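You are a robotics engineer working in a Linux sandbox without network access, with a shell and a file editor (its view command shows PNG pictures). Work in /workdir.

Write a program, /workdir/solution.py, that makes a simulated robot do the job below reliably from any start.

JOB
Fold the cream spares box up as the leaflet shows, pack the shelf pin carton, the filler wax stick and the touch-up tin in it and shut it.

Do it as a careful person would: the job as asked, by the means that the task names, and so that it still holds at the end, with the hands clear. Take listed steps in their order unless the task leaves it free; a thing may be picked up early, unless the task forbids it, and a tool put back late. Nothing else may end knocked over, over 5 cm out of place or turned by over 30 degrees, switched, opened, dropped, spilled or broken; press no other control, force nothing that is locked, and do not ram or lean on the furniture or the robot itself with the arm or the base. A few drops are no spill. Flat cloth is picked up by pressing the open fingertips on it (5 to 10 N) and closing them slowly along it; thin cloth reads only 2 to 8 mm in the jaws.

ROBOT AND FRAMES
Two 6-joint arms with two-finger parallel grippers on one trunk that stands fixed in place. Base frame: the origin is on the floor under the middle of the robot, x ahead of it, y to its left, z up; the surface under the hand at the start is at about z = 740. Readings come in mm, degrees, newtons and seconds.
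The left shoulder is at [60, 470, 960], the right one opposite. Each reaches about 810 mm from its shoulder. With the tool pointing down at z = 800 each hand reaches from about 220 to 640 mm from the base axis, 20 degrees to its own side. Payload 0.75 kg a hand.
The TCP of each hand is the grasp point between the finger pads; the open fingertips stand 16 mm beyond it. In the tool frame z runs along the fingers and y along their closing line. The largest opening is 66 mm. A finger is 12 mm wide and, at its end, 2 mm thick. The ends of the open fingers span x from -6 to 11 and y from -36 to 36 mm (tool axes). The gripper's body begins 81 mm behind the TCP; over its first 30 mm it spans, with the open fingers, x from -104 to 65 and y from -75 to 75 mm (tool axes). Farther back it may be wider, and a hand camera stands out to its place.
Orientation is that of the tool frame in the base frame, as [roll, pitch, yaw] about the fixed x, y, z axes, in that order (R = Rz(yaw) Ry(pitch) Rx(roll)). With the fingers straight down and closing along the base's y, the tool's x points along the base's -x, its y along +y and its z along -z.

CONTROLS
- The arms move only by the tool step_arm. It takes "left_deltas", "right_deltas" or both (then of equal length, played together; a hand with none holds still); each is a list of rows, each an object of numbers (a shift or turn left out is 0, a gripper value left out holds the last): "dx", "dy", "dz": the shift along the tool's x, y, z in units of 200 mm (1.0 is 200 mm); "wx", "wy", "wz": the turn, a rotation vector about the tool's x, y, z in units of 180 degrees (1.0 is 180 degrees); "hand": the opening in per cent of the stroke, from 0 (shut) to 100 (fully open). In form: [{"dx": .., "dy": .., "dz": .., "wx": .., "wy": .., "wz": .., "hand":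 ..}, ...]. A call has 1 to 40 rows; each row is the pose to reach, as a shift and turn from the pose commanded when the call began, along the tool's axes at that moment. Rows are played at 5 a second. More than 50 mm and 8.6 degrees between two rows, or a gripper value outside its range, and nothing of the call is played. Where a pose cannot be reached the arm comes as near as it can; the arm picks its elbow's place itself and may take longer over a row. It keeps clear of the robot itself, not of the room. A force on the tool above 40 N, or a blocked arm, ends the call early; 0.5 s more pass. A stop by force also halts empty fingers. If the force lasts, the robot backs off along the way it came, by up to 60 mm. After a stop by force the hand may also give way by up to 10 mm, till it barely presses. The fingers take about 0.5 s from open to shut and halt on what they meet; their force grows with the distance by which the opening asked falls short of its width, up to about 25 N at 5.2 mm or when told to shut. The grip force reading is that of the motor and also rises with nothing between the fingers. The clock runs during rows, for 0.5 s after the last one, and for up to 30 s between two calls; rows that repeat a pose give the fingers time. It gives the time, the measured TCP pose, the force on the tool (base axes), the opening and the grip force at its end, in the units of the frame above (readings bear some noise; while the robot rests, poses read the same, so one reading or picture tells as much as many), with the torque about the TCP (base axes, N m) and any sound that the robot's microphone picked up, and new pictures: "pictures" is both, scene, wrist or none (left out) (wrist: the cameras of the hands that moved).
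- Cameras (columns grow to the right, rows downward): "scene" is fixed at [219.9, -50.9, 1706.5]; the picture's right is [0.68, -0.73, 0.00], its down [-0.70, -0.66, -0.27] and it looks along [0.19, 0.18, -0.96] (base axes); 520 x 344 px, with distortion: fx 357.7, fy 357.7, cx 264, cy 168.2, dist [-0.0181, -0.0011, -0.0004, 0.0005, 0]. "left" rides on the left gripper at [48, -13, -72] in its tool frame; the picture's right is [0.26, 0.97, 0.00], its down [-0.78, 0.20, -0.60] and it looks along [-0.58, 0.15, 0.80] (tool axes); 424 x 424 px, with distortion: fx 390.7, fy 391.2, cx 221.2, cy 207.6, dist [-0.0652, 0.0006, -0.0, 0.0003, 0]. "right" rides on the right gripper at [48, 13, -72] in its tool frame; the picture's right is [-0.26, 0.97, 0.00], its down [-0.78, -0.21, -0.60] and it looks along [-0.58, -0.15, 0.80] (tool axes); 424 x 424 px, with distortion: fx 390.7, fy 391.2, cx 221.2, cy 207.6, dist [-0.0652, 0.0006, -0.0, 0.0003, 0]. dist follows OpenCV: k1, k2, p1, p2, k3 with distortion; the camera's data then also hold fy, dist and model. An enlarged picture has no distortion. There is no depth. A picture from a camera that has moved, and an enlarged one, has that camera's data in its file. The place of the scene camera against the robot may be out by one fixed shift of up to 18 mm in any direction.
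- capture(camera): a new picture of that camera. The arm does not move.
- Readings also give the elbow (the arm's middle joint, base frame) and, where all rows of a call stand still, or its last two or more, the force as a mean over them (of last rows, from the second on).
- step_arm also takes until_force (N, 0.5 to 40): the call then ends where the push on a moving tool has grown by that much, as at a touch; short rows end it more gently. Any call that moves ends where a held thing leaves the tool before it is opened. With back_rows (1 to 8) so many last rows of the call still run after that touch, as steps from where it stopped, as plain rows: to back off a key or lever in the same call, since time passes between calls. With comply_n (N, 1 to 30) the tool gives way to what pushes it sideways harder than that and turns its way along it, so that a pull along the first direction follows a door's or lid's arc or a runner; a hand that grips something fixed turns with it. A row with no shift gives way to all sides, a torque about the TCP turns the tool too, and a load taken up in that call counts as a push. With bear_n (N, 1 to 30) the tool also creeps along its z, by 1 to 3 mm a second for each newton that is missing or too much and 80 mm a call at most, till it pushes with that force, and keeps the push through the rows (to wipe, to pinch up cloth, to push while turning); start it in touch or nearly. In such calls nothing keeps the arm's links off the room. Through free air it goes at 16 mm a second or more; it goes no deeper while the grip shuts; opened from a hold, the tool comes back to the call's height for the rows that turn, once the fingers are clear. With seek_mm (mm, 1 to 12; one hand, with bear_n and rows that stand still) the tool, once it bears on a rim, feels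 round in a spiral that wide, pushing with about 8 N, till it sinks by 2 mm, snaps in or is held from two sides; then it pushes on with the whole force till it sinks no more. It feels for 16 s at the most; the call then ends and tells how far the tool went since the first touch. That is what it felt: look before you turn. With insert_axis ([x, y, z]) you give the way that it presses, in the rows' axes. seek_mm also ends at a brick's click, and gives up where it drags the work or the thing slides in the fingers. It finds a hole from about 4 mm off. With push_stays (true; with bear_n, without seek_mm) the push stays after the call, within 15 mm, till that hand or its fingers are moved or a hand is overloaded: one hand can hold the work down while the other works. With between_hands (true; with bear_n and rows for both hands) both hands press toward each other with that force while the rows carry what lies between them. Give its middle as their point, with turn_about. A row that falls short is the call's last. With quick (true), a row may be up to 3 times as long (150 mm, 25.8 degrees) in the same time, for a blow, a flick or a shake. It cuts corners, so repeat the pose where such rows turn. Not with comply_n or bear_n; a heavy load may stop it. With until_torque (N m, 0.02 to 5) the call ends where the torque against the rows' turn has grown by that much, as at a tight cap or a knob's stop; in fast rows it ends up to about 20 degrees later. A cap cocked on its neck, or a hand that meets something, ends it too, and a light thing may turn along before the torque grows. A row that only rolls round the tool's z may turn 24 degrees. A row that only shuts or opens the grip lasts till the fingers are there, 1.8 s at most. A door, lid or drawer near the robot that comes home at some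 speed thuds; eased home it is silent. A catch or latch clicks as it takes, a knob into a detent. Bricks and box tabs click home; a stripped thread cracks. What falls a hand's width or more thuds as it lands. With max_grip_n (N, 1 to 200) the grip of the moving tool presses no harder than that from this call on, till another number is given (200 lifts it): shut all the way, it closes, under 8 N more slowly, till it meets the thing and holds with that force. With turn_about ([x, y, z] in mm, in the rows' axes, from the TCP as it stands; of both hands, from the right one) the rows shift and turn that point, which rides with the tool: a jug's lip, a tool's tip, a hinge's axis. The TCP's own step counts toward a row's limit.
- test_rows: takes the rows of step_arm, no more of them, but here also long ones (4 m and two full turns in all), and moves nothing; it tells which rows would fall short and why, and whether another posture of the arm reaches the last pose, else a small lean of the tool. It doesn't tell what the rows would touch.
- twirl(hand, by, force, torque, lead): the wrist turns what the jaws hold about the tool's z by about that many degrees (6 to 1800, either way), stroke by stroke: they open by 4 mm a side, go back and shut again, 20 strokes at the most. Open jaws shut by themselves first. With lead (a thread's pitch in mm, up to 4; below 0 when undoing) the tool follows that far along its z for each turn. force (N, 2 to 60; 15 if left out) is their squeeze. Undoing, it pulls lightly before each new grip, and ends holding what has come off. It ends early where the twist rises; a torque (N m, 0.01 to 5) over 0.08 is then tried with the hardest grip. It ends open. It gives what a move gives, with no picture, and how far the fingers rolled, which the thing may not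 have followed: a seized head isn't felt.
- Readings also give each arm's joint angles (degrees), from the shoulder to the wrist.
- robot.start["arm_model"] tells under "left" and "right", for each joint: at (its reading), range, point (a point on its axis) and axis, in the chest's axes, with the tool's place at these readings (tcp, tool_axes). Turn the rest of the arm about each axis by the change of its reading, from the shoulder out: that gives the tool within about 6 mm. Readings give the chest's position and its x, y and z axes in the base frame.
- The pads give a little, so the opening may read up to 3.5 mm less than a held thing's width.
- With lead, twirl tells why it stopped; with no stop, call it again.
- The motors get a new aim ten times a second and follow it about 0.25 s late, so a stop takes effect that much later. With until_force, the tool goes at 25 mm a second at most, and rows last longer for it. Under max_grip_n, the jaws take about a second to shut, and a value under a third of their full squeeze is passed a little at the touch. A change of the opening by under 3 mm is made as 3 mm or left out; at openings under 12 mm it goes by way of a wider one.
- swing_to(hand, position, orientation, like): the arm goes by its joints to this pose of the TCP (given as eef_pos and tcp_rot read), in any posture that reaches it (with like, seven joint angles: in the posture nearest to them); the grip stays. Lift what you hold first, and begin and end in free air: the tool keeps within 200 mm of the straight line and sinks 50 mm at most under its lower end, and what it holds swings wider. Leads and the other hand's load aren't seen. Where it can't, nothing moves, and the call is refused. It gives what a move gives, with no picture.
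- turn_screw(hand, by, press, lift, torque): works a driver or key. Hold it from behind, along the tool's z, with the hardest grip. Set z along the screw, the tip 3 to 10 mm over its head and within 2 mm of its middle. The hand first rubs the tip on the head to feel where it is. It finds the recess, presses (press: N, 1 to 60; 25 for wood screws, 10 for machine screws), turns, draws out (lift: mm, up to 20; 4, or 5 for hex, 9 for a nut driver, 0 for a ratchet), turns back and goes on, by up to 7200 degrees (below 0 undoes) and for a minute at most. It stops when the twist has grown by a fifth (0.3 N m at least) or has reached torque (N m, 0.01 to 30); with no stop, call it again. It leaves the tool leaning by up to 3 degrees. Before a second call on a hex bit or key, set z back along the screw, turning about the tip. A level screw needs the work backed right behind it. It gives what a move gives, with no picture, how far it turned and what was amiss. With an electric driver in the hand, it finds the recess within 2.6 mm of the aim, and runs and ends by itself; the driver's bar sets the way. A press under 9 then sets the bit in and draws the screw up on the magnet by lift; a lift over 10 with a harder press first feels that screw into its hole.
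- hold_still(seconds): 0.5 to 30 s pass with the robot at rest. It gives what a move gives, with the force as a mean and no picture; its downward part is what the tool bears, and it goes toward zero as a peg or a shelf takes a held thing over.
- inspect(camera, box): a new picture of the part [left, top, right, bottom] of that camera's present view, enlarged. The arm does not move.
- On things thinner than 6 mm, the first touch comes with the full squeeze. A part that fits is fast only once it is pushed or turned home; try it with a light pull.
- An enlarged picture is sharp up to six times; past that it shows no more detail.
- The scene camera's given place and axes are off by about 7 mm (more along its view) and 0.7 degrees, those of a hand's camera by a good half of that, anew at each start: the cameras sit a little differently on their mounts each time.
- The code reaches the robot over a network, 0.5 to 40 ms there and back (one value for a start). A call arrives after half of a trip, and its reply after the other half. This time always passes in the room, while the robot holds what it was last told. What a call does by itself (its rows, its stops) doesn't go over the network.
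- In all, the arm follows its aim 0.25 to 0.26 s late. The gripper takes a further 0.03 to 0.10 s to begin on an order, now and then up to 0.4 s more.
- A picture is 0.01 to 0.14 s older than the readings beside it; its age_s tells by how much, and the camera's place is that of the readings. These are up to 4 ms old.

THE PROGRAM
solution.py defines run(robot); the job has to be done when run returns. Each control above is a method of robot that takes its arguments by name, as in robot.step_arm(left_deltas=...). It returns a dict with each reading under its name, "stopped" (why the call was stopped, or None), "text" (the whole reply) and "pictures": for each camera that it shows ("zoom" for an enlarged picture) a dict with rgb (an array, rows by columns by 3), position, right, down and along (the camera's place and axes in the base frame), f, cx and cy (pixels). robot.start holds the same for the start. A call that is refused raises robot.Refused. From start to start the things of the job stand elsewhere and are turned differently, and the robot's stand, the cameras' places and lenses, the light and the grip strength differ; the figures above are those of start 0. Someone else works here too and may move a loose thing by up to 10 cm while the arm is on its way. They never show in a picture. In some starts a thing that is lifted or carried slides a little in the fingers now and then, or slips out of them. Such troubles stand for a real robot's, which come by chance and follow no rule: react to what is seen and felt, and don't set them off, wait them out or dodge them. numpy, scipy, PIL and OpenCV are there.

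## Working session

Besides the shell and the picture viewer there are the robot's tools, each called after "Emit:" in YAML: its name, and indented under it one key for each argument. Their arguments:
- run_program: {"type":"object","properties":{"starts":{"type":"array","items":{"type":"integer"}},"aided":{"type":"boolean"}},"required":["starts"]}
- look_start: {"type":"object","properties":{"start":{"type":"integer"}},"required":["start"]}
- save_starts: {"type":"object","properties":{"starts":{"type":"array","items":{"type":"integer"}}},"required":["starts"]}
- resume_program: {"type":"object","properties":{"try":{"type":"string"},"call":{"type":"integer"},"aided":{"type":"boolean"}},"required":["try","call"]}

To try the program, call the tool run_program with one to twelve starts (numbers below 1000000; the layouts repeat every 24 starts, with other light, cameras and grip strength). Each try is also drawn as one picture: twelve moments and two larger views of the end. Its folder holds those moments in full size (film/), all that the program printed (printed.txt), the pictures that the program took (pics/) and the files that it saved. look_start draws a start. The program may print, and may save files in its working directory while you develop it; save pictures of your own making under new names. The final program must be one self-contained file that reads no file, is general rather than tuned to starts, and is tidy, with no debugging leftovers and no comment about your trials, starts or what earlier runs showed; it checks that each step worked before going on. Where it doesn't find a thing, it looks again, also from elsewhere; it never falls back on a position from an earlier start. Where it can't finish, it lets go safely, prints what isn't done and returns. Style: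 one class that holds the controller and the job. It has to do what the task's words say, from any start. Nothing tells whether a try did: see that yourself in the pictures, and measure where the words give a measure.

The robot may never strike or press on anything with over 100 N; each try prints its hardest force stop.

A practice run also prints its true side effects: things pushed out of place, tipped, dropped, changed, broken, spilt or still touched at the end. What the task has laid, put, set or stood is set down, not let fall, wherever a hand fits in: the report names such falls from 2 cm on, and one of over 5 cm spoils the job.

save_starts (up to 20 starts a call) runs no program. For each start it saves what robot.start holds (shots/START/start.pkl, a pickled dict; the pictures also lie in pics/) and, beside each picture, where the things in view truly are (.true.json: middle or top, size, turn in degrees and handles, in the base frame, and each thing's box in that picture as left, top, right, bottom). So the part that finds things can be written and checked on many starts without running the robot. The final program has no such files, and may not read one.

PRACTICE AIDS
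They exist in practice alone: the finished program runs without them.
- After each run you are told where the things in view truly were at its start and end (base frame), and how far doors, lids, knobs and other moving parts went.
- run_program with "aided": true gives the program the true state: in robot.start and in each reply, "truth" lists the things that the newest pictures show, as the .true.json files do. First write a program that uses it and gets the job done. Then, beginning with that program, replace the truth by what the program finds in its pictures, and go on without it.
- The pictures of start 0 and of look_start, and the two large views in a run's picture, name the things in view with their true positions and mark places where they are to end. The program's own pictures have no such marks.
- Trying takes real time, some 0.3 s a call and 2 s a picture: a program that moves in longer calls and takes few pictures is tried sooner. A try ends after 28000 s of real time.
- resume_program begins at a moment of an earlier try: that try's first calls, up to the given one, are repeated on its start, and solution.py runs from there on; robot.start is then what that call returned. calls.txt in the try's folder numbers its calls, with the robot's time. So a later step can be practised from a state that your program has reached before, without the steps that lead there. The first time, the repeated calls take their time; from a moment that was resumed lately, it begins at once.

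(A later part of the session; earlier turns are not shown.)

```bash
cd /workdir && ls dev dev/parts && cat dev/build.sh && wc -l dev/job.py && grep -n '# DEV' dev/job.py
```

```text
dev:
__pycache__
build.sh
cl.py
clear.py
data.py
dry.py
ed.py
g.sh
harness.py
job.py
l.sh
lib.py
mont.py
mv.py
old
opt.py
parts
show.py
starts.py
stub.py
t_cal.py
t_cal2.py
t_fit.py
t_m.py
t_plan.py
t_smoke.py
t_survey.py
t_things.py
t_things2.py
tabs.py
v1.py
v2.py
v3.py
v4.py
v5.py
v6.py

dev/parts:
1_arm.py
2_box.py
3_pictures.py
4_control.py
5_sight.py
6_things.py
7_fold.py
8_run.py
#!/bin/bash
cd /workdir/dev && cat parts/[1-8]_*.py > job.py && python3 -c "import job"
1560 dev/job.py
649:    def log(self, *a):  # DEV
650:        pass  # DEV
651:    fitted = matched = log  # DEV
946:        self.log("cal", fit.cost, len(sights), fit.x)  # DEV
987:            self.fitted(views, box, angles, names, misfit)  # DEV
1003:        self.matched(name, camera, place, score)  # DEV
1158:        self.matched(name, "box", place, score)  # DEV
```

```bash
cd /workdir/dev && sed -n 1,520p job.py
```

```text
import re
from contextlib import contextmanager, suppress
from functools import partial
from itertools import combinations, product

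import cv2
import numpy as np
from scipy.ndimage import map_coordinates
from scipy.optimize import least_squares
from scipy.spatial import cKDTree
from scipy.spatial.transform import Rotation

inv = np.linalg.inv
norm = np.linalg.norm
SIDE = {"left": -1, "right": 1}
OTHER = {"left": "right", "right": "left"}
TABLE = 740.0
CARD = 2.8
X, Y, Z = np.eye(3)


def vec(*values):
    return np.array(values, float)


def unit(v):
    return np.asarray(v, float) / norm(v)


def turn(axis, degrees):
    x, y, z = unit(axis)
    k = np.array([[0, -z, y], [z, 0, -x], [-y, x, 0]])
    a = np.radians(degrees)
    return np.eye(3) + np.sin(a) * k + (1 - np.cos(a)) * k @ k


def rotvec(matrix):
    return Rotation.from_matrix(matrix).as_rotvec(degrees=True)


def axes(z, x):
    """The rotation with this z axis whose x axis lies nearest to x."""
    z = unit(z)
    x = unit(np.asarray(x, float) - z * np.dot(x, z))
    return np.c_[x, np.cross(z, x), z]


def pose(position=(0, 0, 0), rotation=np.eye(3)):
    t = np.eye(4)
    t[:3, :3], t[:3, 3] = rotation, position
    return t


def apply(t, points):
    return np.asarray(points, float) @ t[:3, :3].T + t[:3, 3]


def nudge(t, step):
    """t shifted (mm) and turned (degrees) in its own axes."""
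    return t @ pose(step[:3], Rotation.from_rotvec(step[3:], degrees=True).as_matrix())


def blend(a, b, share):
    spin = Rotation.from_rotvec(share * rotvec(a[:3, :3].T @ b[:3, :3]), degrees=True)
    return pose(a[:3, 3] + share * (b[:3, 3] - a[:3, 3]), a[:3, :3] @ spin.as_matrix())


def lattice(low, high, step):
    lines = [np.linspace(a, b, int(np.ceil((b - a) / step)) + 1) for a, b in zip(low, high)]
    return np.stack(np.meshgrid(*lines), -1).reshape(-1, 3)


def within(outline, points):
    """Which points lie inside the polygon, seen along z."""
    a, b, p = outline[:, None, :2], np.roll(outline, -1, 0)[:, None, :2], points[None, :, :2]
    spans = (a[..., 1] > p[..., 1]) != (b[..., 1] > p[..., 1])
    crossing = a[..., 0] + (p[..., 1] - a[..., 1]) * (b[..., 0] - a[..., 0]) / (b[..., 1] - a[..., 1] + 1e-9)
    return (spans & (p[..., 0] < crossing)).sum(0) % 2 == 1


# ---- arm
TIP = pose((2.95, 0, 16.5))
FLANGE = np.array([[0, 0, 1], [0, 1, 0], [-1, 0, 0.0]])
UPPER, FORE, HAND = vec(59.55, 0, 300), 300.0, 199.7
JOINT_LOW = vec(-175, -104, 2, -175, -105, -175)
JOINT_HIGH = vec(175, 70, 178, 175, 126, 175)
SAG = vec(0, 0.16, 0.18, 0.9, 0.55, 0)
STICTION = vec(0.24, 0.1, 0.16, 0.12, 0.14, 0.33)
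LOAD_STICTION = vec(0, 0.095, 0.085, 0, 0, 0)
SOFTNESS = vec(0.67, 0.235, 0.225, 0.8, 0.62, 4.0)
# How far off these may be: the joints' readings, the hand camera's place and turn, the tilt of the arm's foot.
ARM_ERRORS = vec(1.5, 0.5, 0.7, 3, 3, 3, 6, 6, 8, 0.4, 0.4, 0.4, 0.4, 0.4)


def shoulder(hand):
    return vec(60, -470 * SIDE[hand], 960)


def linkage(hand, joints):
    """The TCP's pose, and a point and the axis of each joint."""
    g = SIDE[hand]
    s = shoulder(hand)
    r1 = turn(Z, g * joints[0])
    r2 = r1 @ turn(Y, joints[1])
    r3 = r2 @ turn(Y, joints[2] - 90)
    r4 = r3 @ turn(X, g * joints[3])
    r5 = r4 @ turn(Y, joints[4])
    r6 = r5 @ turn(X, g * joints[5])
    elbow = s + r2 @ UPPER
    wrist = elbow + FORE * r3[:, 0]
    return (pose(wrist + HAND * r6[:, 0], r6 @ FLANGE),
            np.array([s, s, elbow, wrist, wrist, wrist]),
            np.array([g * Z, r1[:, 1], r1[:, 1], g * r3[:, 0], r4[:, 1], g * r5[:, 0]]))


def forward(hand, joints):
    return linkage(hand, joints)[0]


def stretch(hand, tcp):
    return norm(tcp[:3, 3] - HAND * tcp[:3, 2] - shoulder(hand))


def solve(hand, tcp, near=None):
    """Joint angles for a TCP pose: the wrist posture nearest to near, else bent forward."""
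    g = SIDE[hand]
    w = tcp[:3, 3] - HAND * tcp[:3, 2] - shoulder(hand)
    upper, crank = norm(UPPER), np.arctan2(UPPER[0], UPPER[2])
    bend = np.arccos(np.clip((w @ w - upper ** 2 - FORE ** 2) / (2 * upper * FORE), -1, 1))
    lean = np.arctan2(norm(w[:2]), w[2]) - np.arctan2(FORE * np.sin(bend), upper + FORE * np.cos(bend))
    q1, q2, q3 = np.degrees([np.arctan2(w[1], w[0]), lean - crank, bend + crank])
    m = (turn(Z, q1) @ turn(Y, q2 + q3 - 90)).T @ tcp[:3, :3] @ FLANGE.T
    options = [np.r_[g * q1, q2, q3, np.degrees([g * np.arctan2(f * m[1, 0], -f * m[2, 0]),
                                                 f * np.arccos(np.clip(m[0, 0], -1, 1)),
                                                 g * np.arctan2(f * m[0, 1], f * m[0, 2])])] for f in (1, -1)]
    if near is None:
        return options[0]
    return min(options, key=lambda q: norm((q - near + 180) % 360 - 180))


def weight_torque(hand, joints):
    """The torque that the arm's own weight puts on each joint."""
    tcp, points, joint_axes = linkage(hand, joints)
    torque = np.zeros(6)
    for mass, centre, count in ((0.75, apply(tcp, (-12, 0, -125)), 6), (0.75, (points[2] + points[3]) / 2, 3),
                                (0.8, 0.3 * points[1] + 0.7 * points[2], 2)):
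        torque[:count] += (joint_axes * np.cross(centre - points, -9.81e-3 * mass * Z)).sum(1)[:count]
    return torque


def point(heading, elevation, roll=0.0):
    """Tool axes: fingers pointing along heading (degrees from u) and down by elevation; at roll 0 the camera is underneath."""
    return turn(Z, heading) @ turn(Y, elevation - 90) @ axes(-Z, -X) @ turn(Z, roll)


def lean(hand, heading, elevation, roll=0.0):
    """Tool axes as point gives them for the left hand, mirrored for the right."""
    return point(heading, elevation, roll) if hand == "left" else point(180 - heading, elevation, -roll)


def delta(step, opening):
    values = np.r_[step[:3, 3] / 200, rotvec(step[:3, :3]) / 180, np.clip(opening / 0.66, 0, 100)]
    return dict(zip(("dx", "dy", "dz", "wx", "wy", "wz", "hand"), values.tolist()))


def finger_corner(opening, finger, depth, across, outer):
    """A point on one of a finger's four long edges, depth mm behind its end, in the tool frame."""
    return vec(2.95 + across * (5.1 + 0.264 * depth),
               finger * (opening / 2 + 0.16 + (1.1 + 0.225 * depth if outer else 0.052 * depth)), 16.5 - depth)


def finger_edges(opening):
    rows = []
    for finger in (-1, 1):
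        for across, outer, dark in ((-1, False, X), (1, True, -finger * Y)):
            for depth in np.linspace(2, 22, 8):
                point = finger_corner(opening, finger, depth, across, outer)
                rows.append([point, unit(finger_corner(opening, finger, 0, across, outer) - point), dark])
        rows += [[finger_corner(opening, finger, 0, across, False), X, -Z] for across in np.linspace(-0.7, 0.7, 5)]
    return np.array(rows)


def finger_points(opening, depths=(0, 1, 2, 3)):
    """Points on the edges of both fingers at these depths behind their ends, from the fingertips' frame."""
    return np.array([finger_corner(opening + 1.0 * outer, finger, depth, across, outer) - TIP[:3, 3]
                     for finger in (-1, 1) for across in (-1, 1) for outer in (0, 1) for depth in depths])


def standing(place, rotation, opening=0.0):
    """The fingertip pose whose lowest point is as high as place."""
    return pose(place - Z * (finger_points(opening) @ rotation[2]).min(), rotation)


GRIPPER_BODY = np.vstack([lattice((-21, -75, -128), (15, 75, -85), 12), lattice((-107, -28, -142), (62, 28, -92), 12),
                          lattice((-31, -28, -230), (25, 28, -154), 14)])


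# ---- blank
HALF_OUTLINE = [
    (5.5, -106), (9, -109.5), (10.7, -115), (91, -115), (91, -113.3), (115.5, -111.5), (140.3, -97.5), (140.3, -61),
    (136.5, -57.5), (136.5, -55.6), (155.5, -55.6), (155.5, -51.6), (220.7, -48.4), (220.7, -38.7), (223.7, -37),
    (223.7, -19.7), (220.7, -18), (220.7, 18), (223.7, 19.7), (223.7, 37), (220.7, 38.7), (220.7, 48.4), (155.5, 51.6),
    (155.5, 55.6), (136.5, 55.6), (136.5, 57.5), (140.3, 61), (140.3, 97.5), (115.5, 111.5), (91, 113.3), (91, 119.5),
    (100, 123.5), (108, 129.5), (116.5, 138), (125, 149), (134.4, 162.5), (134.4, 195.3), (83, 213.5), (83, 220.3),
    (77.8, 220.3), (77.8, 253), (76.5, 261), (71.5, 269), (64, 273.8), (56, 275.2)]
OUTLINE = np.array(HALF_OUTLINE + [(-u, v) for u, v in HALF_OUTLINE[::-1]])
SLOTS = [np.array([(u - 2.3, v - 11.3), (u - 2.3, v + 11.3), (u + 2.3, v + 11.3), (u + 2.3, v - 11.3)])
         for u in (-87, 87) for v in (-28.3, 28.3)]


def edge_samples(polygons, height, step=3.0):
    """Rows of (point, tangent, direction toward the dark side) along the polygons' longer edges."""
    rows = []
    for polygon in polygons:
        for a, b in zip(polygon, np.roll(polygon, -1, 0)):
            length = norm(b - a)
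            if length < 7 or abs(a[0]) > 222:
                continue
            t = (b - a) / length
            count = max(int((length - 2) / step), 1)
            for s in 1.5 + (np.arange(count) + 0.5) / count * (length - 3):
                rows.append([[*(a + s * t), height], [*t, 0], [t[1], -t[0], 0]])
    return np.array(rows)


BLANK_EDGES = edge_samples([OUTLINE] + SLOTS, CARD)


def flap(parent, hinge, heading, outline):
    """A panel: its parent, its frame when flat (x away from the crease, z inward) and its outline in that frame."""
    frame = pose((*hinge, CARD / 2), turn(Z, heading))
    corners = apply(inv(frame), [(u, v, CARD / 2) for u, v in outline])
    return parent, frame, corners if cv2.contourArea(corners[:, :2].astype(np.float32), True) > 0 else corners[::-1]


def mirrored(half):
    return half + [(-u, v) for u, v in half[::-1]]


def build_panels():
    panels = {
        "base": flap(None, (0, 0), 0, mirrored([(93.3, -54), (93.3, 54)])),
        "front wall": flap("base", (0, -54), -90, mirrored([(5.5, -106), (10.7, -115), (89.9, -115), (89.9, -54)])),
        "back wall": flap("base", (0, 54), 90, mirrored([(89.9, 54), (89.9, 115)])),
        "lid": flap("back wall", (0, 115), 90, mirrored([(82, 115), (82, 219.4)])),
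        "tuck flap": flap("lid", (0, 219.4), 90,
                          mirrored([(77.8, 219.4), (77.8, 253), (76.5, 261), (71.5, 269), (64, 273.8), (56, 275.2)]))}
    ear = [(89.9, 57.5), (136.5, 57.5), (140.3, 61), (140.3, 97.5), (115.5, 111.5), (89.9, 113.3)]
    wing = [(82, 117), (91, 119.5), (100, 123.5), (108, 129.5), (116.5, 138), (125, 149), (134.4, 162.5),
            (134.4, 195.3), (82, 213.8)]
    for side, g in SIDE.items():
        for name, parent, hinge, outline in (
                ("front ear", "front wall", (89.9, -54), [(u, -v) for u, v in ear]),
                ("back ear", "back wall", (89.9, 54), ear),
                ("lid wing", "lid", (82, 179), wing),
                ("outer wall", "base", (93.3, 0), [(93.3, -55.6), (154.25, -55.6), (154.25, 55.6), (93.3, 55.6)]),
                ("wall top", side + " outer wall", (154.25, 0),
                 [(154.25, -51.6), (161.15, -51.4), (161.15, 51.4), (154.25, 51.6)]),
                ("inner wall", side + " wall top", (161.15, 0),
                 [(161.15, -51.4), (220.7, -48.4), (220.7, 48.4), (161.15, 51.4)])):
            panels[f"{side} {name}"] = flap(parent, (g * hinge[0], hinge[1]), 90 - 90 * g,
                                            [(g * u, v) for u, v in outline])
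    return panels


def outline_points(outline, step=15):
    return np.vstack([np.linspace(a, b, int(norm(b - a) / step) + 1, endpoint=False)
                      for a, b in zip(outline, np.roll(outline, -1, 0))])


PANELS = build_panels()
HINGES = {name: inv(PANELS[parent][1]) @ flat for name, (parent, flat, _) in PANELS.items() if parent}
RIMS = {name: outline_points(outline) for name, (_, _, outline) in PANELS.items()}


def panel_poses(angles):
    """Each panel's frame in the box's frame, with the creases bent by these angles."""
    poses = {"base": PANELS["base"][1]}
    for name, hinge in HINGES.items():
        angle = np.radians(angles.get(name, 0))
        c, s = np.cos(angle), np.sin(angle)
        poses[name] = poses[PANELS[name][0]] @ hinge @ [[c, 0, -s, 0], [0, 1, 0, 0], [s, 0, c, 0], [0, 0, 0, 1]]
    return poses


def panel_pose(name, angles):
    return panel_poses(angles)[name]


def panel_length(name):
    return PANELS[name][2][:, 0].max()


def touch(edge, rotation, overlap=8.0, face=-1, opening=0.0):
    """The fingertip pose that meets a panel's outer (-1) or inner (1) face, reaching overlap mm past its edge."""
    points = finger_points(opening, (0, overlap))
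    local = points @ rotation.T @ edge[:3, :3]
    gap = face * local[:, 2]
    out = np.average(local[:, 0] + points[:, 2], weights=np.exp(gap.min() - gap)) + overlap
    return pose(apply(edge, (-out, 0, face * (CARD / 2 - gap.min()))), rotation)


def rim(name, along=0.0, angles=None):
    """The frame of a point on a panel's free edge, as a function of its crease's angle."""
    return lambda angle: panel_pose(name, {**(angles or {}), name: angle}) @ pose((panel_length(name), along, 0))


def crease_force(name, angle, lever):
    """About how hard a flap pushes back, lever mm from its crease, while it is being folded."""
    outline = PANELS[name][2]
    return np.ptp(outline[outline[:, 0] < 1, 1]) * (1.3 * np.tanh(angle / 10) + 0.005 * angle) / lever


def side_angles(side, outer, rolled):
    """A side's three creases, with the two at its top sharing the angle rolled."""
    return {side + " outer wall": outer, side + " wall top": rolled / 2, side + " inner wall": rolled / 2}


TRAY = {"front wall": 89, "back wall": 89,
        **{f"{side} {name}": 90 for side in SIDE for name in ("front ear", "back ear", "outer wall", "wall top", "inner wall")}}


def panel_points(name):
    outline = PANELS[name][2]
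    points = lattice(outline.min(0) + vec(0.1, 0.1, 0), outline.max(0) - vec(0.1, 0.1, 0), 5)
    return points[within(outline, points)]


def square(x):
    """The box's frame when it lies square, x mm ahead of the robot."""
    return pose((x, 0, TABLE), turn(Z, -90))


FLAT_X, FRONT_X, TRAY_X = 296, 412, 350
GATE = 270

# ---- things to pack: size, place across the box, and colour on top
THINGS = {"shelf pin carton": (vec(62, 40, 18), -44, "blue"), "filler wax stick": (vec(72, 20, 17), -4, "cream"),
          "touch-up tin": (vec(49, 49, 20), 40, "green")}


def is_round(name):
    return THINGS[name][0][0] == THINGS[name][0][1]


def thing_points(name):
    size = THINGS[name][0]
    points = lattice(size * vec(-0.5, -0.5, 0), size * vec(0.5, 0.5, 1), 5)
    if is_round(name):
        points[:, :2] /= np.maximum(2 * norm(points[:, :2], axis=1, keepdims=True) / size[0], 1)
    return points


# ---- pictures
def camera_pose(picture):
    return pose(picture["position"], axes(picture["along"], picture["right"]))


def project(picture, camera, points):
    local = apply(inv(camera), points)
    depth = np.maximum(local[..., 2], 1.0)
    x, y = local[..., 0] / depth, local[..., 1] / depth
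    if "dist" in picture:
        k1, k2, p1, p2, _ = picture["dist"]
        r = np.minimum(x * x + y * y, 1.5)
        gain = 1 + k1 * r + k2 * r * r
        xy, xx, yy = np.clip([x * y, x * x, y * y], -1.5, 1.5)
        x, y = x * gain + 2 * p1 * xy + p2 * (r + 2 * xx), y * gain + p1 * (r + 2 * yy) + 2 * p2 * xy
    return np.stack([picture["f"] * x + picture["cx"], picture.get("fy", picture["f"]) * y + picture["cy"]], -1)


def sample(image, pixels, **options):
    return map_coordinates(image, [pixels[..., 1], pixels[..., 0]], **{"order": 1, "mode": "nearest", **options})


def grey(picture, blur=0.8):
    return cv2.GaussianBlur(picture["rgb"][..., 1].astype(np.float32), (0, 0), blur)


def split_level(values):
    """Otsu's threshold, and the contrast between its two classes."""
    level, _ = cv2.threshold(values.astype(np.uint8).reshape(-1, 1), 0, 255, cv2.THRESH_OTSU)
    bright = values > level + 1
    if bright.all() or not bright.any():
        return level, 0.0
    return level, values[bright].mean() - values[~bright].mean()


def find_edges(picture, image, camera, edges, reach, least, hidden=None):
    """For each edge sample: the nearest strong bright-to-dark step, its normal and whether there is one."""
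    at = project(picture, camera, edges[:, 0])
    along = project(picture, camera, edges[:, 0] + 0.2 * edges[:, 1]) - at
    normal = np.c_[-along[:, 1], along[:, 0]] / (norm(along, axis=1)[:, None] + 1e-9)
    normal *= np.sign(((project(picture, camera, edges[:, 0] + 0.2 * edges[:, 2]) - at) * normal).sum(1))[:, None]
    offsets = np.arange(-reach - 1.5, reach + 1.51, 0.5)
    lines = at[:, None] + offsets[None, :, None] * normal[:, None]
    values = sample(image, lines)
    drop, offsets = values[:, :-2] - values[:, 2:], offsets[1:-1]
    hidden = np.zeros(image.shape, np.uint8) if hidden is None else hidden.astype(np.uint8)
    usable = np.where(sample(hidden, lines, order=0, mode="constant", cval=1)[:, 1:-1] > 0, 0, drop)
    row = np.arange(len(edges))
    k = np.clip((usable * (1 - 0.5 * abs(offsets) / (reach + 1))).argmax(1), 2, len(offsets) - 3)
    k += np.stack([drop[row, k - 1], drop[row, k], drop[row, k + 1]], 1).argmax(1) - 1
    a, b, c = drop[row, k - 1], drop[row, k], drop[row, k + 1]
    shift = offsets[k] + 0.5 * np.clip(0.5 * (a - c) / (a - 2 * b + c - 1e-6), -1, 1)
    inside = (at > 3).all(1) & (at < np.array(image.shape[::-1]) - 4).all(1)
    return at + shift[:, None] * normal, normal, inside & (usable[row, k] > least) & (b >= a) & (b >= c)


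def refine_camera(picture, camera, hidden, reaches):
    """The camera's pose fitted to the flat blank's edges, and its information matrix if enough of them agree."""
    image, edges = grey(picture), BLANK_EDGES
    _, contrast = split_level(image[~hidden])
    for reach in reaches:
        target, normal, ok = find_edges(picture, image, camera, edges, reach, 0.12 * contrast, hidden)
        if ok.sum() < 20:
            return camera, None

        def misfit(c):
            return ((project(picture, c, edges[ok, 0]) - target[ok]) * normal[ok]).sum(1)

        for i in range(4):
            error = misfit(camera)
            slope = np.stack([(misfit(nudge(camera, 0.01 * e)) - error) / 0.01 for e in np.eye(6)], 1)
            weight = 1 / (1 + (error / max(reach / (3 + 2 * i), 0.4)) ** 2)
            information = slope.T @ (slope * weight[:, None])
            camera = nudge(camera, -np.linalg.solve(information + 0.02 * np.eye(6), slope.T @ (weight * error)))
    agree = abs(error) < 1
    return camera, information if agree.sum() > 100 and agree.mean() > 0.85 else None


def aim_camera(picture, camera, hidden):
    """The camera turned so that the flat blank's shape covers what is bright in the picture."""
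    image = grey(picture)
    level, _ = split_level(image[~hidden])
    seen = np.where(hidden, 0, np.where(image > level, 1, -1)).astype(np.float32)
    seen = cv2.resize(seen, None, fx=0.25, fy=0.25, interpolation=cv2.INTER_AREA)
    margin, best = 24, -np.inf
    outline = edge_samples([OUTLINE], CARD)[:, 0]
    for _ in range(2):
        for rolled in [nudge(camera, vec(0, 0, 0, 0, 0, roll)) for roll in (-6, -3, 0, 3, 6)]:
            shape = -np.ones(np.add(seen.shape, 2 * margin), np.float32)
            pixels = np.clip(project(picture, rolled, outline) / 4 + margin, -2000, 2000)
            cv2.fillPoly(shape, [pixels.round().astype(np.int32)], 1)
            _, score, _, at = cv2.minMaxLoc(cv2.matchTemplate(shape, seen, cv2.TM_CCORR))
            if score > best:
                pan, tilt = np.degrees(4 * (np.array(at) - margin) / picture["f"])
                best, camera = score, nudge(rolled, vec(0, 0, 0, -tilt, pan, 0))
    return camera


def top_view(picture, camera, frame, low, high, step):
    """The picture laid out on the xy plane of frame: rows run along its y, columns along its x."""
    x, y = np.meshgrid(np.arange(low[0], high[0], step), np.arange(low[1], high[1], step))
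    pixels = project(picture, camera, apply(frame, np.stack([x, y, 0 * x], -1))).astype(np.float32)
    return cv2.remap(picture["rgb"], pixels[..., 0], pixels[..., 1], cv2.INTER_LINEAR)


def ramp(values, low, high):
    return np.clip((values - low) / (high - low), 0, 1)


def card_tint(shots):
    """The card's hue in these pictures of the flat blank; inferred from the table's where the card is overexposed."""
    seen = np.vstack([top_view(picture, camera, pose(), (-240, -60), (240, 280), 4).reshape(-1, 3)
                      for picture, camera in shots])
    seen = seen[seen.min(1) > 12]
    hue, bright = seen / seen[:, 1:2], seen[:, 1] > split_level(seen[:, 1])[0]
    if (seen[bright].max(1) > 252).mean() < 0.5:
        return np.median(hue[bright & (seen.max(1) <= 252)], 0)
    return np.median(hue[~bright & (hue[:, 0] > np.percentile(hue[~bright, 0], 25))], 0) / (1.22, 1, 0.94)


def balanced(picture, camera, tint, solids=()):
    """A view: the picture without distortion, with the card's hue made grey and the table's brightness made 75.

    It tells how much each pixel looks like wood, orange wax or card, but not where the solids (points) cover it.
    """
    lens = np.array([[picture["f"], 0, picture["cx"]], [0, picture.get("fy", picture["f"]), picture["cy"]], [0, 0, 1.0]])
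    rgb = cv2.undistort(picture["rgb"], lens, np.array(picture.get("dist", np.zeros(5)), float))
    burnt = (rgb[..., :2].max(2) > 252) & (rgb[..., 1] > 205)
    rgb = np.where(burnt[..., None], rgb[..., 1:2], rgb / tint)
    rgb = cv2.GaussianBlur(rgb.astype(np.float32), (0, 0), 1.0)
    table = rgb[rgb[..., 0] > 1.1 * rgb[..., 1] + 2, 1]
    rgb *= 75 / np.median(table) if len(table) > 2000 else 1
    view = {key: picture[key] for key in ("f", "fy", "cx", "cy") if key in picture}
    r, g, b = cv2.split(rgb + 1)
    uncovered = np.ones_like(g)
    for points in solids:
        cv2.fillConvexPoly(uncovered, cv2.convexHull(project(view, camera, points).astype(np.int32)), 0)
    uncovered = cv2.erode(uncovered, np.ones((9, 9)))
    brown, yellow = ramp((r - g) / np.clip(g, 35, 110), 0.06, 0.12) * ramp(r / g, 1.04, 1.07), ramp(b / g, 0.82, 0.72)
    return {**view, "rgb": rgb, "lens": lens, "camera": camera, "uncovered": uncovered,
            "wood": brown * (1 - yellow) * uncovered, "orange": brown * yellow * uncovered,
            "card": (1 - brown) * ramp(g, 50, 75) * ramp(b / g, 1.08, 1.04) * uncovered}


def contours(view):
    """Thin lines along the steps in brightness, from 0 to 1 by their strength."""
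    level = np.log(view["rgb"][..., 1] + 40)
    dx, dy = cv2.Sobel(level, -1, 1, 0), cv2.Sobel(level, -1, 0, 1)
    lines = cv2.Canny((1000 * dx).astype(np.int16), (1000 * dy).astype(np.int16), 1, 1, L2gradient=True) > 0
    return lines * ramp(cv2.magnitude(dx, dy), 0.08, 0.4) * view["uncovered"]


FACE, LINE = 1, 2


def sketch(view, box, poses):
    """A drawing of the box as this view shows it, with the flags FACE and LINE."""
    frames = inv(view["camera"]) @ box @ np.array(list(poses.values()))
    rims = [apply(frame, RIMS[name]) for name, frame in zip(poses, frames)]
    distance = (frames[:, :3, 2] * frames[:, :3, 3]).sum(1)
    toward = -np.sign(distance)[:, None] * frames[:, :3, 2]
    height, firsts = np.vstack(rims) @ toward.T + abs(distance), np.cumsum([0, *map(len, rims[:-1])])
    may_hide = (np.maximum.reduceat(height, firsts) > 1.5) & (np.minimum.reduceat(height, firsts).T < -1.5)
    drawing, left = np.zeros(view["wood"].shape, np.uint8), np.ones(len(rims))
    for _ in rims:
        i = (may_hide @ left - 100 * left).argmin()
        left[i] = 0
```

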